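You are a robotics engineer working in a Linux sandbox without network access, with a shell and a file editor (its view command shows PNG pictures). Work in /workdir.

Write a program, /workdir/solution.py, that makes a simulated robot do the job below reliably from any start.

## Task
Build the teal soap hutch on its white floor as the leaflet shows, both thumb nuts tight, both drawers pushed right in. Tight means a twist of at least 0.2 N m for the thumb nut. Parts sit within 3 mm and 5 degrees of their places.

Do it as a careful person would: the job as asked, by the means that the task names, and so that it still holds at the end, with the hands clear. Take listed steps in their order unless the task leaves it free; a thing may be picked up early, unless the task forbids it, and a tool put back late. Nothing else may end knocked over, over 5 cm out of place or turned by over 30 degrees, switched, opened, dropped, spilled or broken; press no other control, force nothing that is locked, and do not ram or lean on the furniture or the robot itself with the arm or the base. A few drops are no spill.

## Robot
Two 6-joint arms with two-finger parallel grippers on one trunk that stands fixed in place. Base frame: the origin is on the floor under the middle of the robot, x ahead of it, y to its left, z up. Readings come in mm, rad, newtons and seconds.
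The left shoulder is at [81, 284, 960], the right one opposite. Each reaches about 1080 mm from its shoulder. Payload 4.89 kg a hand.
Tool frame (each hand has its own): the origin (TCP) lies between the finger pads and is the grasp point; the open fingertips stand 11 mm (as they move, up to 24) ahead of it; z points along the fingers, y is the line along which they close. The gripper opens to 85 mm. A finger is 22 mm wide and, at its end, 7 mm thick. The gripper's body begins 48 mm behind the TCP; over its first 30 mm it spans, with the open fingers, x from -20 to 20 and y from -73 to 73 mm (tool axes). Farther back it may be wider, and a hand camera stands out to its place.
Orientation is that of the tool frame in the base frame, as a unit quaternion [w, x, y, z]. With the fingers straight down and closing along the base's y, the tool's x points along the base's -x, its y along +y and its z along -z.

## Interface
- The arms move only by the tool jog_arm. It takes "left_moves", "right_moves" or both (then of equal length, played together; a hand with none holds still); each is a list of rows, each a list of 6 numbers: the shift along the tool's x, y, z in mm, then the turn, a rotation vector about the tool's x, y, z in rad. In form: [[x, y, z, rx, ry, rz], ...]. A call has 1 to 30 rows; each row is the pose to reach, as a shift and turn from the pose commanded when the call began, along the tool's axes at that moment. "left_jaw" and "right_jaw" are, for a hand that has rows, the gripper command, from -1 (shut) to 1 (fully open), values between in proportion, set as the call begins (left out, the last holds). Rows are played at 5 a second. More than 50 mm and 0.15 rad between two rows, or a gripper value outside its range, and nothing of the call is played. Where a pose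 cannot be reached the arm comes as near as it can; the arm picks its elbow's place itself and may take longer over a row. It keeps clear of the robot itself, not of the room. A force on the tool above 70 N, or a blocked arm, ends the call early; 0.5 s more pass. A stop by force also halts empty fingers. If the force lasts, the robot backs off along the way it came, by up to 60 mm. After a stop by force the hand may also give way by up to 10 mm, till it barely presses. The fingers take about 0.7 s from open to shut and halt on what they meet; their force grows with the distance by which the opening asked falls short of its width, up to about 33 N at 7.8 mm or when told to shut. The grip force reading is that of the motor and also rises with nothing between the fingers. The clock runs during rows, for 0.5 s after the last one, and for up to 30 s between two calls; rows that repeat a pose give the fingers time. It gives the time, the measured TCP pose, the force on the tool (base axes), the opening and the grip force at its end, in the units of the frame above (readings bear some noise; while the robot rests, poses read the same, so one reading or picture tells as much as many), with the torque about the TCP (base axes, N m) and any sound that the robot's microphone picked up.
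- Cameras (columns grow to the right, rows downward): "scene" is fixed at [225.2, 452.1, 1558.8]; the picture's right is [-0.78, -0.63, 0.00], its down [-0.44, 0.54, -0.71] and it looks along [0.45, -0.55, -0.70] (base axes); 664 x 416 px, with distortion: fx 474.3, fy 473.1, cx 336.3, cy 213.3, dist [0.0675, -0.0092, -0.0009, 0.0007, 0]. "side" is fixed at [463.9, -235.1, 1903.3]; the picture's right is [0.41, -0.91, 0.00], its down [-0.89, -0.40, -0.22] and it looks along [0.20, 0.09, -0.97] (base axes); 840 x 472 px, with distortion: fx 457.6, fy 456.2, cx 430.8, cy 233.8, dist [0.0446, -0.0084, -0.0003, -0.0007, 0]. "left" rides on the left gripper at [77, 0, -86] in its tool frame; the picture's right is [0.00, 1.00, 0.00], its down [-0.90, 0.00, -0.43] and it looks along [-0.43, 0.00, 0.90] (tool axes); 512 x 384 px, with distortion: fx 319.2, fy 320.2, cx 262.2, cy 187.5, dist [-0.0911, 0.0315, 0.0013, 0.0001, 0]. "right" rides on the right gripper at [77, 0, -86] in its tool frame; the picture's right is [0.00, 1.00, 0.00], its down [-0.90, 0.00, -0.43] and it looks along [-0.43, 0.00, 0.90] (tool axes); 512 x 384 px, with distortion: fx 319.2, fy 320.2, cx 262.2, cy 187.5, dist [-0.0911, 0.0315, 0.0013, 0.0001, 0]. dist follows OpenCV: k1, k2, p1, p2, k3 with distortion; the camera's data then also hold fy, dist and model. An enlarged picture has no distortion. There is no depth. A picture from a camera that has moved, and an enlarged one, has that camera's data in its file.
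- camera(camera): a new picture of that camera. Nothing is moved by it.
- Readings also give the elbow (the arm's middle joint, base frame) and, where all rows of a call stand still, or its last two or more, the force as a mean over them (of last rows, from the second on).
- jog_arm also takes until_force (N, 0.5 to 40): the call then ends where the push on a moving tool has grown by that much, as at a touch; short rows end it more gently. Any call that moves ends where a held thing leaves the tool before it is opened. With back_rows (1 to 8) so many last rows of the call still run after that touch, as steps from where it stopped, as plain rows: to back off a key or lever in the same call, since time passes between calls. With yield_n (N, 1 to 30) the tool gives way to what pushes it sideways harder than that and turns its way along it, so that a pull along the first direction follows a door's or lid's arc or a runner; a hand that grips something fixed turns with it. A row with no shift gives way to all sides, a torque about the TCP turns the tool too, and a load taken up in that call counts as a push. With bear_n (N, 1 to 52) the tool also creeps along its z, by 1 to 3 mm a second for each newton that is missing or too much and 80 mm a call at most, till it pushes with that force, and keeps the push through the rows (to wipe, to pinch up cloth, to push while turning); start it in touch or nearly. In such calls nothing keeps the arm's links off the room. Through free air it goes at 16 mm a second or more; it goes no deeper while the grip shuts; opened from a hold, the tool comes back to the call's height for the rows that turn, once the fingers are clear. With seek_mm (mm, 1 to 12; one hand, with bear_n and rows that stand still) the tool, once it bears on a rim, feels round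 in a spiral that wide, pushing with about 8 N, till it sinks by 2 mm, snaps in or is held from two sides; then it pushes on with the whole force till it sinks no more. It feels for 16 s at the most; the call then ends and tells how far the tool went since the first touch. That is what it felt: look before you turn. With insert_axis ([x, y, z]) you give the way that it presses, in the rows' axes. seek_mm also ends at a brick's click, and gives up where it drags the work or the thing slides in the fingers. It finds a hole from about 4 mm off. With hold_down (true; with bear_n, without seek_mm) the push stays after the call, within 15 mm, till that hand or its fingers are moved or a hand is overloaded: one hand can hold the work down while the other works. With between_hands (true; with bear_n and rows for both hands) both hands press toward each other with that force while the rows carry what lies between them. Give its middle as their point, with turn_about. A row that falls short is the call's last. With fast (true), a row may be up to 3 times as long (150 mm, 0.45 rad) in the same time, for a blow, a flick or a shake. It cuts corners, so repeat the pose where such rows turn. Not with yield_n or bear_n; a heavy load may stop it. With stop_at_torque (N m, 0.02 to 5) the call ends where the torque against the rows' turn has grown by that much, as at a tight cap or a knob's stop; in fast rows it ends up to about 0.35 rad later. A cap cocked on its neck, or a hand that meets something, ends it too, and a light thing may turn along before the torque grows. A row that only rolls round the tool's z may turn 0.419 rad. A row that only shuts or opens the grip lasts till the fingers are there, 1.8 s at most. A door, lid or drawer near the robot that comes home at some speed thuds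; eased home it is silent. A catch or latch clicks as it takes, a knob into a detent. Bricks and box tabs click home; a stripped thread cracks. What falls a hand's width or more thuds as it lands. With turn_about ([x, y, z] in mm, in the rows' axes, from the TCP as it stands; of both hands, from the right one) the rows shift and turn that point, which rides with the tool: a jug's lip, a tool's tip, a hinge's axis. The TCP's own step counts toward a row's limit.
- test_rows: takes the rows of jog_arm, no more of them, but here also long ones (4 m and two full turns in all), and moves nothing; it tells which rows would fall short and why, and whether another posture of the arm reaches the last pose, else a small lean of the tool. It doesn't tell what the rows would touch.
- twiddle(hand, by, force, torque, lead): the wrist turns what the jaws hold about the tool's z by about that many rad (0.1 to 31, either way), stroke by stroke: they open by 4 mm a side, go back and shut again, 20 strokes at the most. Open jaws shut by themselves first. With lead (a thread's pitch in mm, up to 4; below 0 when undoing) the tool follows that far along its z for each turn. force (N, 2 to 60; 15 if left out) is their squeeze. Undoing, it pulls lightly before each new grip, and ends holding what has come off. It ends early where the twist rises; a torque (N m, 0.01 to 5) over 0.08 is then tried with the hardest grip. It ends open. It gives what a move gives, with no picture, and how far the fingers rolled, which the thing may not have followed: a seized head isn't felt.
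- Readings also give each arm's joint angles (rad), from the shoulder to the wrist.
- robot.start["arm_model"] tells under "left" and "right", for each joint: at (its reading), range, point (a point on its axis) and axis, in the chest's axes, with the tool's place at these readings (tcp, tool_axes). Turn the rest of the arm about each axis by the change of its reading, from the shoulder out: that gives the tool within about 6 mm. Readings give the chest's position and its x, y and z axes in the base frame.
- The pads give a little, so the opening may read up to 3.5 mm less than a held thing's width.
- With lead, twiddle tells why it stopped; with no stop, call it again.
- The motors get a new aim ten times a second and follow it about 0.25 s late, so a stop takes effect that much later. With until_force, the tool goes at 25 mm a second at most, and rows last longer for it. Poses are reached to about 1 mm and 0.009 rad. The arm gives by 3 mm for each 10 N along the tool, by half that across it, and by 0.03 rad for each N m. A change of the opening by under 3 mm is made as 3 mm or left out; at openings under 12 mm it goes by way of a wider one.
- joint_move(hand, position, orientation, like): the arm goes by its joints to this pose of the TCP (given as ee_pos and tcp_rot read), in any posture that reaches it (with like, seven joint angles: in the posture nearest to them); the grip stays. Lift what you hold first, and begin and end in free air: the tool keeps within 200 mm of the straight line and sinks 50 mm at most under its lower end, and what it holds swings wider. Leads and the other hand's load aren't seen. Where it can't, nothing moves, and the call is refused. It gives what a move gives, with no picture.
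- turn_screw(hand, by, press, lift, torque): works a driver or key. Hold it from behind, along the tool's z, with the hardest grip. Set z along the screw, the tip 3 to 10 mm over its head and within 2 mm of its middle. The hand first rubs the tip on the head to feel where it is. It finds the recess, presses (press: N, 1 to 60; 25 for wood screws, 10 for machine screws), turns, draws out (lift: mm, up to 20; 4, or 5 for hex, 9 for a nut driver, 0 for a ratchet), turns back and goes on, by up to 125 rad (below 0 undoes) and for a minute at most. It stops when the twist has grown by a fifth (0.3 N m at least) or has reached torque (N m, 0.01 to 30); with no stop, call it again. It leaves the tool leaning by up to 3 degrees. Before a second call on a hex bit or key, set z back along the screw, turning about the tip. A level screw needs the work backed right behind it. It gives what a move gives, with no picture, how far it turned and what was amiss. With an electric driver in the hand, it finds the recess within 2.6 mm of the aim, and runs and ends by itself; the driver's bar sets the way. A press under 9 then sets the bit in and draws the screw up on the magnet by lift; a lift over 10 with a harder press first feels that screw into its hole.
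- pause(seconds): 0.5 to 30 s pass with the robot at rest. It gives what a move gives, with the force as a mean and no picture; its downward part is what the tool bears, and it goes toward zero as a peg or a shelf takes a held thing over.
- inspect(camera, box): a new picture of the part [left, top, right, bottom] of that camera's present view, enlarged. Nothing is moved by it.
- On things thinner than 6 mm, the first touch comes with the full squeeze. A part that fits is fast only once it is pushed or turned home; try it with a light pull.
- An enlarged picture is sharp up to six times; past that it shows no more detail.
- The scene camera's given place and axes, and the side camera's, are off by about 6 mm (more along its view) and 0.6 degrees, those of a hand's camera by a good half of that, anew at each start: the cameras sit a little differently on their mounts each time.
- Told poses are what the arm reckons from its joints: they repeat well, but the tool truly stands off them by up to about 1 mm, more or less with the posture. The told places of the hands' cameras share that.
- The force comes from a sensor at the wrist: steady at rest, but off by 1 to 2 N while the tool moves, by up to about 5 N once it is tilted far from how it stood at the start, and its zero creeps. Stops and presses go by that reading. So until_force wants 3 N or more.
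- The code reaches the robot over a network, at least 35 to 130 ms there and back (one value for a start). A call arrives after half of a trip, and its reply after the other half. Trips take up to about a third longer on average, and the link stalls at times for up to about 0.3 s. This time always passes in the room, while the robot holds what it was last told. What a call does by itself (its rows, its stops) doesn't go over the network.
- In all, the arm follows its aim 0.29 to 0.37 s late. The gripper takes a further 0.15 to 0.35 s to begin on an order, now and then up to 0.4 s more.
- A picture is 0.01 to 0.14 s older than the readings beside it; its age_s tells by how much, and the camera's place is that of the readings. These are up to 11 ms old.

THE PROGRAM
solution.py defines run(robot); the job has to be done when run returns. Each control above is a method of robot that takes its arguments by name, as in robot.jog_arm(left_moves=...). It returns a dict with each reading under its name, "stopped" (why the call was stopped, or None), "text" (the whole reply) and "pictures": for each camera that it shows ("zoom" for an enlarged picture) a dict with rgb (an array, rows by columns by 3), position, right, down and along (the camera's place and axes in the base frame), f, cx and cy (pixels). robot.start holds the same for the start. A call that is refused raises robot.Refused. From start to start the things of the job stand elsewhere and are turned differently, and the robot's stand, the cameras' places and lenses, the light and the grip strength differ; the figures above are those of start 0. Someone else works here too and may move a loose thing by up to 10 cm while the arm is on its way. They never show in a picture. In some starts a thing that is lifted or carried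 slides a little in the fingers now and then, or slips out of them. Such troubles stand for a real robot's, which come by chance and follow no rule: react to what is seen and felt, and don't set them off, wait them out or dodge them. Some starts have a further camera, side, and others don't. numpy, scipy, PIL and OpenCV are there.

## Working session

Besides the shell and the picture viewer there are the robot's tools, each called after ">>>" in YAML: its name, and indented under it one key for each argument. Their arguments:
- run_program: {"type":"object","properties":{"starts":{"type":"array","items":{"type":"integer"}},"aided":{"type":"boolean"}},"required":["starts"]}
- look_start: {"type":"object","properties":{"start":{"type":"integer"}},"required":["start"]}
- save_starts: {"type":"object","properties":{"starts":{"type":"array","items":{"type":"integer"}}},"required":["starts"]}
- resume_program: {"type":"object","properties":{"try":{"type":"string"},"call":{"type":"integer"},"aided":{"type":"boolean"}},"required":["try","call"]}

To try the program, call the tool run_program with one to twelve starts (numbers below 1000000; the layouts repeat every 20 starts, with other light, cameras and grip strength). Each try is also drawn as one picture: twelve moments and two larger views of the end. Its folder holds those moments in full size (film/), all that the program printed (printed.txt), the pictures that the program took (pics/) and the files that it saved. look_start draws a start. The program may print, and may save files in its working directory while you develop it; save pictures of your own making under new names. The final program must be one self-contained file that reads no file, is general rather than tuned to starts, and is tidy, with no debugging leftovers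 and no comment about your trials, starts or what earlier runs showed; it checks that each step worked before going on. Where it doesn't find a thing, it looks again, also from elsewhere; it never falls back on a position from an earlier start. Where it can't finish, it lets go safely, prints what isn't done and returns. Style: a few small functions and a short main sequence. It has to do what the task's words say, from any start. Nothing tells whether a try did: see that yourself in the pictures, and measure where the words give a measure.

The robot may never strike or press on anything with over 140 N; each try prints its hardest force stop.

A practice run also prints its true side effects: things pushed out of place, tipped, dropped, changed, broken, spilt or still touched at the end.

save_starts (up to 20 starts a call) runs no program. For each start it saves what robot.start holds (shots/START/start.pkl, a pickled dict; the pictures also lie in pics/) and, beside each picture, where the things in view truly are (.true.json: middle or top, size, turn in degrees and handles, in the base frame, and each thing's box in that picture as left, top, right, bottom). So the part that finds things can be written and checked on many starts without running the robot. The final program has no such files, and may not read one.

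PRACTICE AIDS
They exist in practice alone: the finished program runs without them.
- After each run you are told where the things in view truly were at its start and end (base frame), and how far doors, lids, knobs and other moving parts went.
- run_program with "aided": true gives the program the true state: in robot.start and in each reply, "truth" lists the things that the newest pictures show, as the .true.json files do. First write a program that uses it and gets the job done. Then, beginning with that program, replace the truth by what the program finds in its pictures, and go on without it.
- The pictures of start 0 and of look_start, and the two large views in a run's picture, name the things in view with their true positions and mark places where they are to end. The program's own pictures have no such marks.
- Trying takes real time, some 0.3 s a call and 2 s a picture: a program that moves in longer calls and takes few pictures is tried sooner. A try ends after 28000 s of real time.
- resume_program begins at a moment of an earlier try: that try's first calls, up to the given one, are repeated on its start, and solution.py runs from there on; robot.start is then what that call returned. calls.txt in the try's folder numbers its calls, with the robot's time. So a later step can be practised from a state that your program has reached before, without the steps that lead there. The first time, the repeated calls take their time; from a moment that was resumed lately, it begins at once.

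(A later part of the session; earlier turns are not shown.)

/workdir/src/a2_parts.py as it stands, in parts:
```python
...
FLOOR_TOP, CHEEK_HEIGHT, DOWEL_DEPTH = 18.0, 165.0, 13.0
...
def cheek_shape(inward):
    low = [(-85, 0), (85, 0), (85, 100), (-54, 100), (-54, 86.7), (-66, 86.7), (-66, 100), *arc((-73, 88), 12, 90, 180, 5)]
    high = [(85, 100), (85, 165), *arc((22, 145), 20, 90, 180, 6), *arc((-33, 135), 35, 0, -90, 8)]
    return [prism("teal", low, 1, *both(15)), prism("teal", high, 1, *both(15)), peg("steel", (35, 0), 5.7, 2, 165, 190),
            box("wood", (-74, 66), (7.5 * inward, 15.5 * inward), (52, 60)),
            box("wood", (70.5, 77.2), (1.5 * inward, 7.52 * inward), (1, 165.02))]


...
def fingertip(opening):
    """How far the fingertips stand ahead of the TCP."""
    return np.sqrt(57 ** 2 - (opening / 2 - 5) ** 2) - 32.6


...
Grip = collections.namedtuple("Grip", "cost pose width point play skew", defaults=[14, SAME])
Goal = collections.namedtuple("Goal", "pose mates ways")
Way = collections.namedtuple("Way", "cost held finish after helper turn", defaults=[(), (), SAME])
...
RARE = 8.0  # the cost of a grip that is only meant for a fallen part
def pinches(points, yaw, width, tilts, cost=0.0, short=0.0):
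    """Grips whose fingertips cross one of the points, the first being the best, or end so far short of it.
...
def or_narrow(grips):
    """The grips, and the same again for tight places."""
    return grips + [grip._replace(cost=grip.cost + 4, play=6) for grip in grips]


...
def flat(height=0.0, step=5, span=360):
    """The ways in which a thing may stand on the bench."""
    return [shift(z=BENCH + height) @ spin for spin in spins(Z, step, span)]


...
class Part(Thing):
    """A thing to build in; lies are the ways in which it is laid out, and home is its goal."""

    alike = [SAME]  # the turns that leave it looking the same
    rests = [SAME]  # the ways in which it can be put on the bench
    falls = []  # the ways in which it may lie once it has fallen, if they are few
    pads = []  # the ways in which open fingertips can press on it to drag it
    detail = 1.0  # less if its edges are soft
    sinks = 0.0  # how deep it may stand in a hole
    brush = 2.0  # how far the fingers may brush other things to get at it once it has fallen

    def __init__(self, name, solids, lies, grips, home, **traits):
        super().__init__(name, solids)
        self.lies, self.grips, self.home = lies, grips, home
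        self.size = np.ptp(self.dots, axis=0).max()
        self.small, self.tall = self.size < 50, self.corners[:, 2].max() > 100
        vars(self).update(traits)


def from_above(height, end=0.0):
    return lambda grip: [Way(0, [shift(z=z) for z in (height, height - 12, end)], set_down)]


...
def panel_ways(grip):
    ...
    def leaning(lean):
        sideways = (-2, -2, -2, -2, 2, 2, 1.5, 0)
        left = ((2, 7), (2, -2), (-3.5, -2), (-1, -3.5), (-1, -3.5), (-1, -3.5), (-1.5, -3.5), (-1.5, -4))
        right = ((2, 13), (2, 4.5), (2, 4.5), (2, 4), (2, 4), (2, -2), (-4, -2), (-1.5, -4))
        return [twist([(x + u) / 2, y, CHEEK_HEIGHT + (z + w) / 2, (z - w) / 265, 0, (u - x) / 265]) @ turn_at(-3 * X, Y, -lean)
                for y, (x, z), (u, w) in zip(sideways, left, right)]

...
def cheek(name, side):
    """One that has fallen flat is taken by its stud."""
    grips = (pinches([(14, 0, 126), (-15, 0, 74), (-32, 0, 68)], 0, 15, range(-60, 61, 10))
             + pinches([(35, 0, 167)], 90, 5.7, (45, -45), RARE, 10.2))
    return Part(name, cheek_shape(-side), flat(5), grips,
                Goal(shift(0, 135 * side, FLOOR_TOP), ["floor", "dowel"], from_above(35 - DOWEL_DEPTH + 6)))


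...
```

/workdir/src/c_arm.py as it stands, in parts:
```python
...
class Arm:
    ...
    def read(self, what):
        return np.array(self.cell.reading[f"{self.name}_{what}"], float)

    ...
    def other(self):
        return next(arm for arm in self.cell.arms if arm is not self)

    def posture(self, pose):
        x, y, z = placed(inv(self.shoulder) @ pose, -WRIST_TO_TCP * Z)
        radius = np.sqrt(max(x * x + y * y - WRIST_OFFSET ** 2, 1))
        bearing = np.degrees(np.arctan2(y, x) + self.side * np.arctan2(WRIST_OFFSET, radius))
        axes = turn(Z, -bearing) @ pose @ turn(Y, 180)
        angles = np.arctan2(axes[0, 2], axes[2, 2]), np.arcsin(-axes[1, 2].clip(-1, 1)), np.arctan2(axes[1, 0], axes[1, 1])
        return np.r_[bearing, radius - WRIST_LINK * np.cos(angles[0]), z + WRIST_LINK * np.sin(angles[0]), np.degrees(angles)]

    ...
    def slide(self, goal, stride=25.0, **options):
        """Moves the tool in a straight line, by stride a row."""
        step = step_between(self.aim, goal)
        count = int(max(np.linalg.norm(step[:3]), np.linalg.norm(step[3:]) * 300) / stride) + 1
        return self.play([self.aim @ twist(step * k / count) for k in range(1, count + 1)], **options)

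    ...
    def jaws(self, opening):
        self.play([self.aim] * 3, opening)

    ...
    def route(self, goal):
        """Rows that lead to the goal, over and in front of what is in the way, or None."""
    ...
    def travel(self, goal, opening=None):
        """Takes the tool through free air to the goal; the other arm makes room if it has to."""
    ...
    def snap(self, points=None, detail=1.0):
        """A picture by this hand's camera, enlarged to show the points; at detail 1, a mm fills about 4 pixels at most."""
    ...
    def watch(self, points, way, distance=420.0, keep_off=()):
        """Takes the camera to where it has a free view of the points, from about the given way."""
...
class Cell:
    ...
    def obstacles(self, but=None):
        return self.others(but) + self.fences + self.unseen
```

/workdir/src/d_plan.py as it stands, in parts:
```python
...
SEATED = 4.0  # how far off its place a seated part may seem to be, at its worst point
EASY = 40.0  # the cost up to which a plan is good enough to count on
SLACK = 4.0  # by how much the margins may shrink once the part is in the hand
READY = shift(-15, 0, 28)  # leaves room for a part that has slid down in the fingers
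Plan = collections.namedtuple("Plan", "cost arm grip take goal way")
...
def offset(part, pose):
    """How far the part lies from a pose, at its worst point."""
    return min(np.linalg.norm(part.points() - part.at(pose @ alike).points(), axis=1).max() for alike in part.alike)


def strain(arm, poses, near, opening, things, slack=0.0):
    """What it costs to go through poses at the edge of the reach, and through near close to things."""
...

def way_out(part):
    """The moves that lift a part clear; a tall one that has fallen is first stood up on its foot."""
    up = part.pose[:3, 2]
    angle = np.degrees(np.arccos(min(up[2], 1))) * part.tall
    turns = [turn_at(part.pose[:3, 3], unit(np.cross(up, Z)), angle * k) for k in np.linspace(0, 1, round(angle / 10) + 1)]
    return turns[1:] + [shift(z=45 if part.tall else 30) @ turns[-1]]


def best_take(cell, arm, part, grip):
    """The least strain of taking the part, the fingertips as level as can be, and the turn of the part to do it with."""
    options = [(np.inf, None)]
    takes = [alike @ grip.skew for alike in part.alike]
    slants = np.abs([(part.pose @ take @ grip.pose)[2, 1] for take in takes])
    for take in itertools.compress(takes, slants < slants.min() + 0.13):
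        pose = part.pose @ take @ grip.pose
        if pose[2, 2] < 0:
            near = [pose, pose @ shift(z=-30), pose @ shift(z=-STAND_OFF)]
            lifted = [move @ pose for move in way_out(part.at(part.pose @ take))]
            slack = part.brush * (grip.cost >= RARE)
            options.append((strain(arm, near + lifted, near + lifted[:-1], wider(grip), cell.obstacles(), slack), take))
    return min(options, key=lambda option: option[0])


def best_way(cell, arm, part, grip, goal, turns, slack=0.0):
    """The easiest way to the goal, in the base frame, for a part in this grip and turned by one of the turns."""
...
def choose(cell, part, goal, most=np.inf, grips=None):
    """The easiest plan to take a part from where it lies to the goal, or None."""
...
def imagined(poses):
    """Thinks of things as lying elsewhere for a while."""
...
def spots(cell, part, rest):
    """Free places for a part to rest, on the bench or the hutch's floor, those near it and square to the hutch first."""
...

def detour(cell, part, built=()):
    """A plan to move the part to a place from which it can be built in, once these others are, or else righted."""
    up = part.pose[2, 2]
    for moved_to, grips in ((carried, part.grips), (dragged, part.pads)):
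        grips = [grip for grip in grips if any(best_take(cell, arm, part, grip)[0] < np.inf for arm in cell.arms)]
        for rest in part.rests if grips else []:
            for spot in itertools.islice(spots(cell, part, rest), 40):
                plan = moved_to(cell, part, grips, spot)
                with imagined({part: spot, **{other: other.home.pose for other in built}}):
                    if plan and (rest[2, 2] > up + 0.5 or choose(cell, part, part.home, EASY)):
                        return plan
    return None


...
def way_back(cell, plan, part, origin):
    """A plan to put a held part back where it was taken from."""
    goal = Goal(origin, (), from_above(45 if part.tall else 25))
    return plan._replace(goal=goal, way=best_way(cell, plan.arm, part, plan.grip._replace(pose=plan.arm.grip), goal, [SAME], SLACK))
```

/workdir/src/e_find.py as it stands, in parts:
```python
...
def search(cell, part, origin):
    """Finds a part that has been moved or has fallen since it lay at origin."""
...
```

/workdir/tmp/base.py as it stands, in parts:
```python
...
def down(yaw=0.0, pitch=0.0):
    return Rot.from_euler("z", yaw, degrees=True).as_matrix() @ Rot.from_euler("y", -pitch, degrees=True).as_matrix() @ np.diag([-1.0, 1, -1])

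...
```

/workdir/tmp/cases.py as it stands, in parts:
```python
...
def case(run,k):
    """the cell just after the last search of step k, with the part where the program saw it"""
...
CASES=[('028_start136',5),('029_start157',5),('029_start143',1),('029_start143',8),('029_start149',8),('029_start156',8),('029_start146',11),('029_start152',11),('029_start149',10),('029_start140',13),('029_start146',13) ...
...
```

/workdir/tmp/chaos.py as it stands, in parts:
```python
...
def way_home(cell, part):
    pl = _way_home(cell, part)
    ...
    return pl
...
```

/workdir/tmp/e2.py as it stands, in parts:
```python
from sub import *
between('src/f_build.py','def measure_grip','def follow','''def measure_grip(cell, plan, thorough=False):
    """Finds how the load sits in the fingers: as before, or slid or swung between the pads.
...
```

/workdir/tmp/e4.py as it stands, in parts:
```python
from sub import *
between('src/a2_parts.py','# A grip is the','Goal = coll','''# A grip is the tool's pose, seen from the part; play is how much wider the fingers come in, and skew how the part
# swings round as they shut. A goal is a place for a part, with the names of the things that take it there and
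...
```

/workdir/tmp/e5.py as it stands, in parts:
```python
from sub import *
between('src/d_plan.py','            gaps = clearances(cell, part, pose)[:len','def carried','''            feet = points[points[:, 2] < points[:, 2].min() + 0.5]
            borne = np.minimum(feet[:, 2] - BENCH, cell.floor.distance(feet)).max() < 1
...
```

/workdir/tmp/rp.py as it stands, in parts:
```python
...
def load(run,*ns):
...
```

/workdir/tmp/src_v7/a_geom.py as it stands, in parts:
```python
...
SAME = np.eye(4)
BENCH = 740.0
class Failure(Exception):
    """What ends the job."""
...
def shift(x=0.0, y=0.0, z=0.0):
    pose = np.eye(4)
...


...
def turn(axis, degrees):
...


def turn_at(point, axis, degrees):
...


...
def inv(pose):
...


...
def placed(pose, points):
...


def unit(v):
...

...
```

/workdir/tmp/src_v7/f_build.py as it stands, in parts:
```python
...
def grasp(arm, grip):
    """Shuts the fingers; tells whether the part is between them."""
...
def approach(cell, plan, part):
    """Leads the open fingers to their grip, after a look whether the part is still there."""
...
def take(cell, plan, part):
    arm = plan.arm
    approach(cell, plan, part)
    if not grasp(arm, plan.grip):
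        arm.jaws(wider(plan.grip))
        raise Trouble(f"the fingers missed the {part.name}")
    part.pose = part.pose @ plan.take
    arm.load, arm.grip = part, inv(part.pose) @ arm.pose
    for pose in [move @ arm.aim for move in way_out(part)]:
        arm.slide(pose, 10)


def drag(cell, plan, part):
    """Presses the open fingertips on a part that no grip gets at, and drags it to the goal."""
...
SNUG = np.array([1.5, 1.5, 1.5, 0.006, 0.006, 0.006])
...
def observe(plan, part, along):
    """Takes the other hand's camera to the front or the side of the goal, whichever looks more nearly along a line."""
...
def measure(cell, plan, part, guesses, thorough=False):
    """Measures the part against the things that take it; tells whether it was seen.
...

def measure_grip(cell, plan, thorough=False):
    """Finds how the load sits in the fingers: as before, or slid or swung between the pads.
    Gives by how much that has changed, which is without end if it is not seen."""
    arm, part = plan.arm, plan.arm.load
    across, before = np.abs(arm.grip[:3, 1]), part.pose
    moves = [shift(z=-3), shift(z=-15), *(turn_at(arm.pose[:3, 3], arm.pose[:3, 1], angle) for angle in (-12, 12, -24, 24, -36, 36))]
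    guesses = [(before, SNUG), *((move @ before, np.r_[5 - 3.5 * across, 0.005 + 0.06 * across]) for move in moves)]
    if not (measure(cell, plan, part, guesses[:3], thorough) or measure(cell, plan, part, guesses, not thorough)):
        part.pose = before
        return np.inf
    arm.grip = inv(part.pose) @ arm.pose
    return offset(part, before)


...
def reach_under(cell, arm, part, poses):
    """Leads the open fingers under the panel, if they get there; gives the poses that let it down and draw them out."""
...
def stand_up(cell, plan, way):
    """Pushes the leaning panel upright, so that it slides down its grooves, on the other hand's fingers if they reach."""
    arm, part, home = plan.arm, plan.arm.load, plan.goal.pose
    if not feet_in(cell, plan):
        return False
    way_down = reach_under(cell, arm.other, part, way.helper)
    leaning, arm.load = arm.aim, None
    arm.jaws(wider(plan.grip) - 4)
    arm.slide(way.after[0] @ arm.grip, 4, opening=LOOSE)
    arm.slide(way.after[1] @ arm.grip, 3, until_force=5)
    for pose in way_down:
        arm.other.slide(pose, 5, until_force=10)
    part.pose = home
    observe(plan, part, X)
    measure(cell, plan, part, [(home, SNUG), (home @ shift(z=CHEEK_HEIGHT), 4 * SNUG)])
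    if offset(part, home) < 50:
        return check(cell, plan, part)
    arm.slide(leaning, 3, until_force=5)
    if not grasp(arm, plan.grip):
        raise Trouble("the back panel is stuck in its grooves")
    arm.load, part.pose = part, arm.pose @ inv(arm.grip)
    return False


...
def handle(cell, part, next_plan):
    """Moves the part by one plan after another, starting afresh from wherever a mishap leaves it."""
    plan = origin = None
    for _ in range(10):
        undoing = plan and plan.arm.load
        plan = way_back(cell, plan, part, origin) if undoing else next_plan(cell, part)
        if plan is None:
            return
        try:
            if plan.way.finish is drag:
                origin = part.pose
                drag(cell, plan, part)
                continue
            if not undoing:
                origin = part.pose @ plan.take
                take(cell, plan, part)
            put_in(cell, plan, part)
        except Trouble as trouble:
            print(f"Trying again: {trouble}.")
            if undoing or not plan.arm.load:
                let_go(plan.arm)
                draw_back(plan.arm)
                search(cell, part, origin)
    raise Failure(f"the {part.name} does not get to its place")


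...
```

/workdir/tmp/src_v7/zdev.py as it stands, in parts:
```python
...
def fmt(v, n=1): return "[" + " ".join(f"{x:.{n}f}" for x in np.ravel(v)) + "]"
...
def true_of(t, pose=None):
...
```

```bash
cd /workdir; python - <<'E'
p='src/a2_parts.py'; s=open(p).read()
s=s.replace('''        sideways = (-2, -2, -2, -2, 2, 2, 1.5, 0)
        left = ((2, 7), (2, -2), (-3.5, -2), (-1, -3.5), (-1, -3.5), (-1, -3.5), (-1.5, -3.5), (-1.5, -4))
        right = ((2, 13), (2, 4.5), (2, 4.5), (2, 4), (2, 4), (2, -2), (-4, -2), (-1.5, -4))
''','''        sideways = (-2.5, -2.5, -2.5, -2.5, 2.5, 3, 3.5, 2.5)
        left = ((2, 7), (2, -2), (-3.5, -2), (-1, -3.5), (-1, -3.5), (-1, -3.5), (-1.5, -3.5), (-1.5, -3.5))
        right = ((2, 13), (2, 4.5), (2, 4.5), (2, 4), (2, 4), (2, -2.5), (-4, -3), (-1.5, -4.5))
''')
open(p,'w').write(s)
E
cat > tmp/cC.py <<'E'
def topple(cell, parts, part, way=None, dy=None):
    way = way or rng.choice([-1, 1])
    pl = way_home(cell, part); arm = pl.arm; take(cell, pl, part)
    at = cell.floor.pose @ shift(-10, 60 * way if dy is None else dy, 0)
    goal = at @ shift(z=FLOOR_TOP + 30) @ turn(X, 18 * way)
    arm.travel(goal @ arm.grip); arm.slide(shift(z=-22) @ arm.aim, 4, until_force=4)
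    origin = part.pose; arm.load = None; arm.jaws(80); arm.slide(arm.aim @ shift(z=-90), 10)
    search(cell, part, origin); return way
def show(arm, part, tag):
    arm.snap(); e, q = true_of(part); print("  PROBE", tag, q and (q["centre"], q["yaw"], q["tilt"]))
def stud_probe(cell, parts, part):
    topple(cell, parts, part)
    options = []
    for t in (90, 75, 60):
        for g in pinches([(35, 0, 179)], 90, 5.7, (t, -t), 0, 0):
            side = np.sign(g.pose[1, 2]); axes = g.pose.copy(); axes[:3, 3] = 0
            pose = part.pose @ shift(35, 0, 178.5) @ axes @ shift(z=6.3 - fingertip(5.7))
            for arm in cell.arms:
                near = [pose, pose @ shift(z=-30), pose @ shift(z=-70)]
                if pose[2, 2] < 0: options.append((strain(arm, near, near, 20, cell.obstacles(part), 4) + abs(t - T0) / 5, len(options), arm, pose, t))
    cost, _, arm, pose, t = min(options); print("  PROBE grip", cost, arm.name, t, fmt(pose[:3, 3]), fmt(pose[:3, 2], 2))
    g = Grip(0, inv(part.pose) @ pose, 5.7, np.array([35., 0, 178]))
    approach(cell, Plan(0, arm, g, SAME, None, None), part); print("  PROBE grasp", grasp(arm, g))
    p0 = arm.aim; foot = placed(part.pose, [35, 0, 0]); d = foot - p0[:3, 3]
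    end = np.array([min(p0[0, 3], 760) - p0[0, 3], 0.5 * d[1], BENCH + 290 - p0[2, 3]])
    for k in np.linspace(0, 1, 7)[1:]:
        arm.slide(shift(end[0] * k * k, end[1] * k * k, end[2] * k) @ p0, 6, until_force=15); show(arm, part, f"lift {k:.2f}")
    hang = arm.aim; s = np.sign(d[1])
    for a in (20, 40, 20, 0):
        arm.slide(turn_at(hang[:3, 3], X, -s * a) @ hang, 8); show(arm, part, f"turn {a}")
    arm.other.watch(placed(hang, [[0, 0, 0], [0, 0, 200]]), X - 0.4 * Z); arm.other.snap()
    arm.slide(shift(z=-60) @ arm.aim, 5, until_force=5); arm.jaws(30)
    return "probed"
T0 = 90
SCRIPT = [(4, stud_probe)]
E
python build.py dev tmp/chaos.py tmp/cC.py
```

```text
1955 lines
```

>>> run_program:
  starts: [222,220]
  aided: true

```text
start 222: the program ran to its end; ended at 242 s after 84 calls; force stops 0; side effects: none; picture: runs/031_start222/film.png
truly, at the start (base frame, mm): hutch dowel middle [650.0, 329.0, 762.0], turned -90.0 degrees; hutch dowel middle [650.0, 293.0, 762.0], turned -90.0 degrees; hutch dowel middle [650.0, 257.0, 762.0], turned -90.0 degrees; hutch dowel middle [650.0, 221.0, 762.0], turned -90.0 degrees; left cheek middle [830.0, 266.0, 840.0], turned -90.0 degrees; right cheek middle [830.0, 204.0, 840.0], turned -90.0 degrees; back panel middle [835.0, 335.0, 826.0], turned 0.0 degrees; divided shelf middle [908.0, -386.0, 761.0], turned 94.0 degrees; token drawer middle [712.0, -328.0, 765.0], turned -93.0 degrees; token drawer middle [690.0, -512.0, 765.0], turned -22.0 degrees; gallery rod middle [845.0, 135.0, 769.0], turned 0.0 degrees; hutch roof middle [685.0, -83.0, 761.0], turned -89.0 degrees; thumb nut middle [634.0, 114.0, 748.0], turned -106.0 degrees; thumb nut middle [709.0, 238.0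, 748.0], turned 13.0 degrees; hutch floor middle [850.0, -80.0, 755.0], turned -90.0 degrees
truly, at the end (base frame, mm): hutch dowel middle [650.0, 329.0, 762.0], turned -90.0 degrees; hutch dowel middle [650.0, 293.0, 762.0], turned -90.0 degrees; hutch dowel middle [650.0, 257.0, 762.0], turned -90.0 degrees; hutch dowel middle [650.0, 221.0, 762.0], turned -90.0 degrees; left cheek middle [830.0, 266.0, 840.0], turned -90.0 degrees; right cheek middle [733.0, -16.0, 793.0], turned -172.0 degrees; back panel middle [835.0, 335.0, 826.0], turned 0.0 degrees; divided shelf middle [908.0, -386.0, 761.0], turned 94.0 degrees; token drawer middle [712.0, -328.0, 765.0], turned -93.0 degrees; token drawer middle [690.0, -512.0, 765.0], turned -22.0 degrees; gallery rod middle [845.0, 135.0, 769.0], turned 0.0 degrees; hutch roof middle [685.0, -83.0, 761.0], turned -89.0 degrees; thumb nut middle [634.0, 114.0, 748.0], turned -106.0 degrees; thumb nut middle [709.0, 238.0, 748.0], turned 13.0 degrees
                                                                                                                                                                                                                                                                                                                                                                                                                                                                                                                                                                                                                                                                                                                                                                                                                                                                                                                                                                                                                                                                                                                                                                                                                                                                                                                                                                                                                                   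                                                                                                                                                                                                                                                                                                                                                                                                                                                                                                                                                                                                                                                                                                                                                                                                                                                                                                                                                                                                                                                                                                                      
4#26:probed | search right c#36 real 376s

start 220: the program ran to its end; ended at 247 s after 84 calls; force stops 0; side effects: none; picture: runs/031_start220/film.png
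truly, at the start (base frame, mm): hutch dowel middle [650.0, 279.0, 762.0], turned -90.0 degrees; hutch dowel middle [650.0, 243.0, 762.0], turned -90.0 degrees; hutch dowel middle [650.0, 207.0, 762.0], turned -90.0 degrees; hutch dowel middle [650.0, 171.0, 762.0], turned -90.0 degrees; left cheek middle [830.0, 216.0, 840.0], turned -90.0 degrees; right cheek middle [830.0, 154.0, 840.0], turned -90.0 degrees; back panel middle [835.0, 285.0, 826.0], turned 0.0 degrees; divided shelf middle [920.0, -451.0, 761.0], turned -101.0 degrees; token drawer middle [712.0, -386.0, 765.0], turned -87.0 degrees; token drawer middle [730.0, -624.0, 765.0], turned -2.0 degrees; gallery rod middle [845.0, 85.0, 769.0], turned 0.0 degrees; hutch roof middle [669.0, -140.0, 761.0], turned -91.0 degrees; thumb nut middle [684.0, 69.0, 748.0], turned -171.0 degrees; thumb nut middle [703.0, 151.0, 748.0], turned 168.0 degrees; hutch floor middle [850.0, -130.0, 755.0], turned -90.0 degrees
truly, at the end (base frame, mm): hutch dowel middle [650.0, 279.0, 762.0], turned -90.0 degrees; hutch dowel middle [650.0, 243.0, 762.0], turned -90.0 degrees; hutch dowel middle [650.0, 207.0, 762.0], turned -90.0 degrees; hutch dowel middle [650.0, 171.0, 762.0], turned -90.0 degrees; left cheek middle [830.0, 216.0, 840.0], turned -90.0 degrees; right cheek middle [749.0, -115.0, 871.0], turned -87.0 degrees; back panel middle [835.0, 285.0, 826.0], turned 0.0 degrees; divided shelf middle [920.0, -451.0, 761.0], turned -101.0 degrees; token drawer middle [712.0, -386.0, 765.0], turned -87.0 degrees; token drawer middle [730.0, -624.0, 765.0], turned -2.0 degrees; gallery rod middle [845.0, 85.0, 769.0], turned 0.0 degrees; hutch roof middle [668.0, -140.0, 761.0], turned -91.0 degrees; thumb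 nut middle [684.0, 69.0, 748.0], turned -171.0 degrees; thumb nut middle [703.0, 151.0, 748.0], turned 168.0 degrees
                                                                                                                                                                                                                                                                                                                                                                                                                                                                                                                                                                                                                                                                                                                                                                                                                                                                                                                                                                                                                                                                                                                                                                                                                                                                                                                                                                                                                                                                                                                                                                                                                                                                                                                                                                                                                                                                                                                                                                                                                                                                                                                                                                                                                                                                                                                                                                          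                                                                                                                                                                               
4#26:probed | search right c#36 real 378s
```

```bash
cd /workdir; for s in 222 220; do echo == $s; awk '/close look/,/#82 /' runs/031_start$s/printed.txt | grep -v "fit#\|like\|cands" | cut -c1-170; done
```

```text
== 222
  close look#53 0.91 [831.3 -98.5 784.7] [-0.15 -0.98 0.14]
  truth [([830.0, -100.0, 785.0], -90.0, 82)] mine [831.3 -98.5 784.7]
  PROBE grip 0.10695261135900751 right 90 [853.4 -183.3 811.4] [0.00 -0.15 -0.99]
  #54 t187 r n24 [-160.1 -16.8 193.9 -30.6 16.2 -139.5] {'right_jaw': -0.54} -> [853.6 -172.5 880.5] F[0.4 -0.1 0.0] T[0.04 0.06 -0.03] o20.0 g0  
  #56 t188 r n1 [-0.2 -0.5 22.9 -0.3 -0.1 -0.2]  -> [854.5 -175.6 857.4] F[0.8 -0.2 0.4] T[0.07 0.11 -0.02] o20.0 g0  
  #57 t191 r n10 [-0.0 -0.0 48.0 -0.0 -0.0 -0.0] {'until_force': 8} -> [854.0 -182.6 810.4] F[1.0 -0.2 0.5] T[0.07 0.14 -0.03] o20.0 g0  
  #58 t193 r n3 [-0.0 -0.0 0.0 -0.0 -0.0 -0.0] {'right_jaw': -1.0} -> [853.9 -182.5 810.3] F[0.7 -0.3 1.0] T[0.17 0.20 -0.03] o6.0 g42  
  PROBE grasp True
  #59 t195 r n7 [3.3 2.3 -36.6 -0.0 -0.0 -0.0] {'until_force': 15} -> [851.2 -179.9 846.4] F[1.1 -0.1 -1.9] T[-0.15 0.15 -0.03] o5.5 g42  
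  PROBE lift 0.17 ([828.0, -100.0, 808.0], -54.0, 77)
  #61 t198 r n7 [-0.7 8.1 -37.2 -0.0 -0.0 -0.0] {'until_force': 15} -> [843.4 -173.3 883.7] F[0.5 -0.3 -1.9] T[-0.12 0.06 -0.02] o5.5 g42  
  PROBE lift 0.33 ([820.0, -93.0, 845.0], -52.0, 77)
  #63 t200 r n7 [-4.6 14.0 -37.9 -0.0 -0.0 -0.0] {'until_force': 15} -> [830.1 -161.5 919.6] F[0.6 -0.9 -2.6] T[-0.03 0.07 -0.03] o5.5 g41  
  PROBE lift 0.50 ([807.0, -81.0, 880.0], -52.0, 77)
  #65 t202 r n8 [-8.5 19.8 -38.6 -0.0 -0.0 -0.0] {'until_force': 15} -> [812.5 -144.4 957.3] F[0.3 -0.8 -1.9] T[-0.05 0.04 -0.01] o5.5 g42  
  PROBE lift 0.67 ([789.0, -64.0, 918.0], -52.0, 77)
  #67 t205 r n9 [-12.4 25.7 -39.2 -0.0 -0.0 -0.0] {'until_force': 15} -> [789.0 -123.2 993.8] F[1.1 -0.8 -2.2] T[-0.06 0.14 -0.04] o5.5 g42  
  PROBE lift 0.83 ([766.0, -43.0, 954.0], -51.0, 77)
  #69 t208 r n9 [-16.4 31.5 -39.9 -0.0 -0.0 -0.0] {'until_force': 15} -> [760.2 -97.0 1029.8] F[0.8 -0.9 -2.3] T[-0.04 0.12 -0.03] o5.5 g41  
  PROBE lift 1.00 ([737.0, -17.0, 990.0], -51.0, 77)
  #71 t212 r n14 [-0.0 0.0 0.0 2.9 19.8 0.1]  -> [760.4 -96.7 1030.0] F[-0.4 -0.7 -2.1] T[-0.01 -0.06 0.01] o5.5 g42  
  PROBE turn 20 ([738.0, -36.0, 965.0], -70.0, 57)
  #73 t215 r n14 [0.0 0.0 0.0 2.9 19.8 0.1]  -> [760.0 -97.3 1030.8] F[0.4 -0.6 -2.2] T[0.00 0.07 -0.08] o5.5 g41  
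  PROBE turn 40 ([738.0, -62.0, 948.0], -76.0, 37)
  #75 t219 r n14 [0.0 0.0 0.0 -2.9 -19.8 -0.1]  -> [760.6 -97.0 1030.5] F[0.5 -0.5 -2.5] T[-0.08 0.05 -0.06] o5.5 g42  
  PROBE turn 20 ([738.0, -36.0, 965.0], -70.0, 57)
  #77 t222 r n14 [-0.0 0.0 -0.0 -2.9 -19.8 -0.1]  -> [760.2 -96.9 1030.0] F[0.4 -0.2 -1.5] T[-0.12 0.05 -0.01] o5.5 g42  
  PROBE turn 0 ([737.0, -17.0, 989.0], -51.0, 76)
  #79 t227 l n20 [-22.8 -495.7 -60.2 5.6 -23.3 14.0] {'left_jaw': 1.0} -> [441.7 -25.6 1222.9] F[0.3 1.6 -0.5] T[-0.17 0.04 -0.17] o85.0 g0  
  #81 t231 r n12 [-8.6 1.1 59.4 -0.0 0.0 -0.0] {'until_force': 5} -> [760.3 -97.1 970.0] F[0.5 -0.5 -1.0] T[-0.09 0.05 -0.03] o5.5 g41  
  #82 t232 r n3 [-0.0 0.0 0.0 -0.0 0.0 -0.0] {'right_jaw': -0.29} -> [760.3 -97.1 970.0] F[0.3 -0.3 0.2] T[0.07 0.06 -0.01] o30.0 g0  heard: thud
== 220
  close look#53 0.87 [827.3 -153.9 780.9] [-0.16 -0.99 -0.00]
  truth [([828.0, -155.0, 781.0], 66.0, 90)] mine [827.3 -153.9 780.9]
  PROBE grip 0.07805684527056236 right 90 [848.7 -241.9 794.9] [0.00 0.00 -1.00]
  #54 t190 r n24 [-159.5 -24.9 211.8 -41.0 14.4 -135.9] {'right_jaw': -0.54} -> [849.5 -242.1 864.8] F[0.6 1.2 0.5] T[-0.17 0.11 0.00] o19.7 g0  
  #56 t192 r n1 [-0.2 0.1 22.5 -0.1 -0.0 -0.0]  -> [849.1 -241.1 842.7] F[0.0 0.5 0.8] T[-0.07 0.02 0.00] o19.7 g0  
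  #57 t194 r n10 [0.0 0.0 48.0 0.0 -0.0 -0.0] {'until_force': 8} -> [848.8 -241.3 793.9] F[0.4 0.9 0.9] T[-0.14 0.06 0.01] o19.7 g0  
  #58 t196 r n3 [0.0 0.0 0.0 0.0 -0.0 -0.0] {'right_jaw': -1.0} -> [848.9 -241.3 793.8] F[1.1 1.0 1.1] T[-0.14 0.08 -0.04] o6.1 g21  
  PROBE grasp True
  #59 t198 r n7 [-2.1 2.9 -39.3 0.0 -0.0 -0.0] {'until_force': 15} -> [845.9 -239.1 833.5] F[0.7 0.9 -1.9] T[-0.21 0.10 -0.02] o6.1 g21  
  PROBE lift 0.17 ([824.0, -154.0, 799.0], -73.0, 77)
  #61 t201 r n7 [-6.2 8.5 -39.2 0.0 -0.0 -0.0] {'until_force': 15} -> [839.3 -231.5 873.0] F[0.5 0.4 -1.6] T[-0.17 0.09 0.00] o5.5 g21  
  PROBE lift 0.33 ([816.0, -152.0, 822.0], -59.0, 69)
  #63 t203 r n8 [-10.2 14.2 -39.2 0.0 -0.0 -0.0] {'until_force': 15} -> [826.7 -219.6 911.9] F[0.8 0.1 -1.8] T[-0.12 0.12 -0.01] o6.1 g21  
  PROBE lift 0.50 ([803.0, -152.0, 841.0], -64.0, 53)
  #65 t206 r n8 [-14.3 19.8 -39.2 0.0 -0.0 -0.0] {'until_force': 15} -> [809.2 -202.6 951.6] F[0.3 0.6 -2.0] T[-0.12 0.04 -0.01] o5.5 g21  
  PROBE lift 0.67 ([784.0, -161.0, 861.0], -57.0, 34)
  #67 t209 r n9 [-18.4 25.4 -39.2 0.0 -0.0 -0.0] {'until_force': 15} -> [787.1 -180.3 990.2] F[0.4 0.5 -1.7] T[-0.09 0.05 -0.01] o6.1 g21  
  PROBE lift 0.83 ([762.0, -177.0, 893.0], -48.0, 10)
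  #69 t212 r n10 [-22.4 31.1 -39.2 0.0 -0.0 -0.0] {'until_force': 15} -> [760.1 -153.8 1029.9] F[0.6 0.4 -2.0] T[-0.07 0.06 0.00] o6.1 g21  
  PROBE lift 1.00 ([735.0, -150.0, 933.0], -48.0, 10)
  #71 t216 r n14 [-0.0 0.0 0.0 3.1 19.8 0.0]  -> [760.0 -153.0 1029.8] F[0.6 0.6 -1.9] T[-0.05 0.05 -0.02] o5.5 g21  
  PROBE turn 20 ([735.0, -171.0, 933.0], -52.0, 3)
  #73 t219 r n14 [0.0 0.0 0.0 3.1 19.8 0.0]  -> [760.2 -152.7 1030.0] F[0.2 0.2 -2.1] T[0.00 0.02 -0.01] o5.5 g21  
  PROBE turn 40 ([737.0, -186.0, 935.0], -54.0, 10)
  #75 t223 r n14 [0.0 0.0 0.0 -3.1 -19.8 -0.0]  -> [760.0 -153.3 1029.8] F[0.3 0.3 -1.8] T[-0.06 0.03 -0.01] o5.5 g21  
  PROBE turn 20 ([737.0, -151.0, 929.0], -54.0, 13)
  #77 t226 r n14 [0.0 0.0 0.0 -3.1 -19.8 -0.0]  -> [760.0 -153.4 1029.9] F[0.6 0.8 -1.5] T[-0.19 0.09 0.00] o5.5 g21  
  PROBE turn 0 ([737.0, -128.0, 933.0], -49.0, 25)
  #79 t232 l n22 [-21.5 -537.0 -58.2 5.5 -23.5 14.0] {'left_jaw': 1.0} -> [441.2 -66.7 1221.6] F[0.5 1.5 0.2] T[-0.15 0.11 -0.17] o85.0 g0  
  #81 t235 r n12 [0.1 -0.1 60.0 0.0 0.0 -0.0] {'until_force': 5} -> [760.3 -153.5 972.2] F[-0.3 0.8 -0.4] T[-0.11 0.05 0.00] o4.9 g20 stopped in row 12 (rigd): the force 
  #82 t237 r n3 [0.0 0.0 0.0 -0.0 0.0 -0.0] {'right_jaw': -0.29} -> [760.4 -153.5 972.3] F[0.1 0.5 0.8] T[-0.07 0.03 0.00] o29.9 g0  
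```

View /workdir/runs/031_start220/film.png

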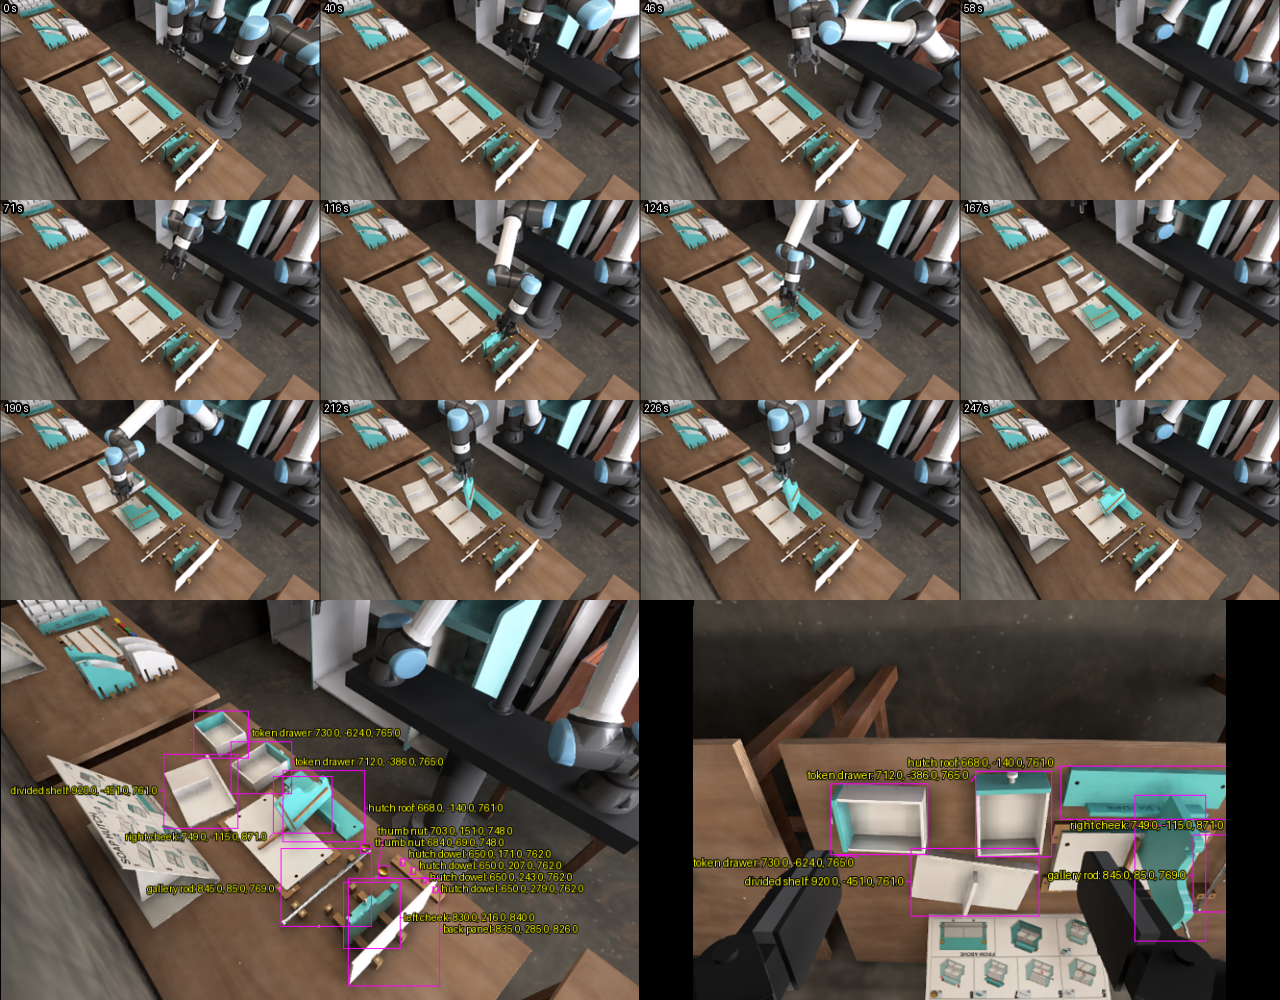

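```bash
cd /workdir; cp -r src tmp/src_v8; python - <<'E'
p='src/a2_parts.py'; s=open(p).read()
s=s.replace('''    """One that has fallen flat is taken by its stud."""
    grips = (pinches([(14, 0, 126), (-15, 0, 74), (-32, 0, 68)], 0, 15, range(-60, 61, 10))
             + pinches([(35, 0, 167)], 90, 5.7, (45, -45), RARE, 10.2))
    return Part(name, cheek_shape(-side), flat(5), grips,
                Goal(shift(0, 135 * side, FLOOR_TOP), ["floor", "dowel"], from_above(35 - DOWEL_DEPTH + 6)))
''','''    by_stud = [grip for tilt in (45, 60, 75, 90, 100) for grip in pinches(
        [(35, 0, 168.5)], 90, 5.7, (tilt, -tilt), RARE + abs(90 - tilt) / 6, 22 * max(np.cos(np.radians(tilt)), 0) - 6.3)]
    return Part(name, cheek_shape(-side), flat(5), pinches([(14, 0, 126), (-15, 0, 74), (-32, 0, 68)], 0, 15, range(-60, 61, 10)),
                Goal(shift(0, 135 * side, FLOOR_TOP), ["floor", "dowel"], from_above(35 - DOWEL_DEPTH + 6)), hangs=or_narrow(by_stud))
''')
s=s.replace('''    pads = []  # the ways in which open fingertips can press on it to drag it
''','''    pads = []  # the ways in which open fingertips can press on it to drag it
    hangs = []  # the grips by which it can be hoisted once it has fallen flat
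''')
open(p,'w').write(s)

p='src/d_plan.py'; s=open(p).read()
s=s.replace('''def way_out(part):
    """The moves that lift a part clear; a tall one that has fallen is first stood up on its foot."""
    up = part.pose[:3, 2]
    angle = np.degrees(np.arccos(min(up[2], 1))) * part.tall
''','''def way_out(part, grip):
    """The moves that lift a part clear; a tall one that leans is first stood up on its foot."""
    up = part.pose[:3, 2]
    angle = np.degrees(np.arccos(min(up[2], 1))) * (part.tall and grip.cost < RARE)
''')
s=s.replace("way_out(part.at(part.pose @ take))]","way_out(part.at(part.pose @ take), grip)]")
old=s[s.index('def detour('):]
new='''def hoisted(cell, part, grip):
    """A plan to lift a fallen part till it can hang free, drawing it nearer no sooner than need be."""
    x, _, z = placed(part.pose, grip.point)
    pull, rise = min(cell.span[0][0] + 160 - x, 0), BENCH + 270 - z
    end = shift(pull, 0, rise) @ part.pose
    ways = [Way(6 * share, [inv(end) @ shift(share * pull, 0, rise - 110) @ part.pose, SAME], hoist) for share in (0, 0.4, 0.8)]
    return choose(cell, part, Goal(end, (), lambda grip: ways), grips=part.hangs)


def handy(cell, part, spot, built=()):
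    """Tells whether the part could be built in from this spot, once these others are."""
    with imagined({part: spot, **{other: other.home.pose for other in built}}):
        return choose(cell, part, part.home, EASY) is not None


def detour(cell, part, built=()):
    """A plan to move the part to a handy spot or to right it, or None."""
    for moved_to, grips in ((carried, part.grips), (dragged, part.pads)):
        grips = [grip for grip in grips if any(best_take(cell, arm, part, grip)[0] < np.inf for arm in cell.arms)]
        for rest in part.rests if grips else []:
            for spot in itertools.islice(spots(cell, part, rest), 40):
                plan = moved_to(cell, part, grips, spot)
                if plan and (rest[2, 2] > part.pose[2, 2] + 0.5 or handy(cell, part, spot, built)):
                    return plan
    return hoisted(cell, part, part.hangs[0]) if part.hangs else None


def way_home(cell, part):
    """The next plan that gets the part nearer to its place, or None once it is there."""
    if offset(part, part.home.pose) < SEATED:
        return None
    for part.brush in (2.0, 4.5, 8.0):
        plan = choose(cell, part, part.home) or detour(cell, part)
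        if plan:
            return plan
    raise Failure(f"no hand gets at the {part.name}")


def way_aside(cell, part, built):
    """A plan to move a part that these others would bar the way to, once they are built in, or else None."""
    return None if handy(cell, part, part.pose, built) else detour(cell, part, built)


def way_down(cell, plan, part, origin):
    """A plan to put a held part down: where it was taken from or, if it is tall and had fallen, at a handy spot."""
    def down_at(spot):
        goal = Goal(spot, (), from_above(45 if part.tall else 25))
        return plan._replace(goal=goal, way=best_way(cell, plan.arm, part, grip, goal, [SAME], SLACK * (spot is origin)))

    grip, free = plan.grip._replace(pose=plan.arm.grip), part.rests and part.tall and origin[2, 2] < 0.99
    plans = (plan for plan in map(down_at, spots(cell, part, SAME) if free else []) if plan.way.cost < EASY / 2)
    return next((plan for plan in itertools.islice(plans, 30) if handy(cell, part, plan.goal.pose)), None) or down_at(origin)
'''
s=s.replace(old,new); open(p,'w').write(s)

p='src/f_build.py'; s=open(p).read()
s=s.replace("for move in way_out(part)]:","for move in way_out(part, plan.grip)]:")
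s=s.replace('''def measure_grip(cell, plan, thorough=False):
    """Finds how the load sits in the fingers: as before, or slid or swung between the pads.
    Gives by how much that has changed, which is without end if it is not seen."""
    arm, part = plan.arm, plan.arm.load
    across, before = np.abs(arm.grip[:3, 1]), part.pose
    moves = [shift(z=-3), shift(z=-15), *(turn_at(arm.pose[:3, 3], arm.pose[:3, 1], angle) for angle in (-12, 12, -24, 24, -36, 36))]
    guesses = [(before, SNUG), *((move @ before, np.r_[5 - 3.5 * across, 0.005 + 0.06 * across]) for move in moves)]
''','''def loosened(arm, swing):
    """Guesses for a load that has slid down between the pads, or swung round by up to so many degrees."""
    across, middle = np.abs(arm.grip[:3, 1]), placed(arm.pose, 14 * Z)
    moves = [shift(z=-3), shift(z=-15), *(turn_at(middle, arm.pose[:3, 1], angle) for angle in range(-swing, swing + 1, 12) if angle)]
    return [(move @ arm.load.pose, np.r_[5 - 3.5 * across, 0.005 + 0.06 * across]) for move in moves]


def hoist(cell, plan, part):
    """Lifts a fallen part by one end, and finds how far it has swung down."""
    arm = plan.arm
    take(cell, plan, part)
    for pose in plan.way.held:
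        arm.slide(pose @ arm.grip, 6, until_force=15)
    observe(plan, part, arm.pose[:3, 1])
    if measure(cell, plan, part, loosened(arm, 96), thorough=True):
        arm.grip = inv(part.pose) @ arm.pose


def measure_grip(cell, plan, thorough=False):
    """Finds how the load sits in the fingers. Gives by how much that has changed, which is without end if it is not seen."""
    arm, part, before = plan.arm, plan.arm.load, plan.arm.load.pose
    guesses = [(before, SNUG), *loosened(arm, 36)]
''')
s=s.replace('''        undoing = plan and plan.arm.load
        plan = way_back(cell, plan, part, origin) if undoing else next_plan(cell, part)
        if plan is None:
            return
        try:
            if plan.way.finish is drag:
                origin = part.pose
                drag(cell, plan, part)
                continue
            if not undoing:
''','''        holding = plan and plan.arm.load
        plan = way_down(cell, plan, part, origin) if holding else next_plan(cell, part)
        if plan is None:
            return
        try:
            if plan.way.finish in (drag, hoist):
                origin = part.pose
                plan.way.finish(cell, plan, part)
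                continue
            if not holding:
''').replace("if undoing or not plan.arm.load:","if holding or not plan.arm.load:")
s=s.replace("way_down = reach_under(","lowering = reach_under(").replace("for pose in way_down:","for pose in lowering:")
open(p,'w').write(s)
E
cat > tmp/w4.py <<'E'
from cases import *
def setpose(a,P,o):
    a.cell.reading[a.name+'_ee_pos']=P[:3,3].tolist(); a.cell.reading[a.name+'_tcp_rot']=np.roll(Rotation.from_matrix(P[:3,:3]).as_quat(),1).tolist(); a.cell.reading[a.name+'_opening']=o; a.aim=P
for i in map(int,sys.argv[1:]):
    run,k=CASES[i]; c,parts,part,n=case(run,k); out=f'{run} {k} {part.name}:'
    for a in c.arms: setpose(a,a.rest,85)
    t=time.time(); pl=way_home(c,part); origin=part.pose; a=pl.arm
    print(out,a.name,pl.cost,part.brush,pl.grip.pose[:3,2],pl.way.finish.__name__,pl.way.cost,[p[:3,3] for p in pl.way.held],time.time()-t)
    tool=pl.way.held[-1]@pl.grip.pose; setpose(a,tool,5.7)
    for swing in (0,30,55,80):
        part.pose=turn_at(placed(tool,17*Z),unit(np.cross(origin[:3,2],Z)),swing)@pl.way.held[-1]; a.load=part; a.grip=inv(part.pose)@tool
        t=time.time(); p2=way_down(c,pl,part,origin); P=p2.goal.pose; t=time.time()-t
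        r=a.route(READY@p2.way.held[0]@a.grip)
        print('  swing',swing,'->',P[:3,3],np.degrees(np.arctan2(P[1,0],P[0,0])).round(),'up',P[2,2],'cost',round(p2.way.cost,1),a.posture(P@a.grip)[3:],'route',r and len(r),f'{t:.0f}s',flush=True)
E
cd tmp; (OMP_NUM_THREADS=1 timeout 550 python w4.py 0 > f1.txt 2>&1 & OMP_NUM_THREADS=1 timeout 550 python w4.py 1 > f2.txt 2>&1; wait); cat f1.txt f2.txt
```

```text
028_start136 5 left cheek: left 18.1697655241612 2.0 [0. 1. 0.] hoist 2.123911024975462 [array([907.2,  81.6, 879.8]), array([797.7,  81.6, 989.8])] 1.0508582592010498
  swing 0 -> [907.2  81.6 775. ] 10.0 up 0.11977861415664166 cost 28.0 [  1.5   6.7 103.5] route 6 99s
  swing 30 -> [743.6 176.2 740. ] 0.0 up 1.0 cost 6.5 [ 35.3  52.2 131.9] route 12 6s
  swing 55 -> [743.6 176.2 740. ] 0.0 up 1.0 cost 0.3 [ 13.   32.8 113.2] route 8 5s
  swing 80 -> [733.6 186.2 740. ] 15.0 up 1.0 cost 0.0 [  4.3   9.1 115.9] route 3 6s
Traceback (most recent call last):
  File "/workdir/tmp/w4.py", line 7, in <module>
    t=time.time(); pl=way_home(c,part); origin=part.pose; a=pl.arm
                      ~~~~~~~~^^^^^^^^
  File "/workdir/src/d_plan.py", line 155, in way_home
    raise Failure(f"no hand gets at the {part.name}")
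lib.Failure: no hand gets at the left cheek
```

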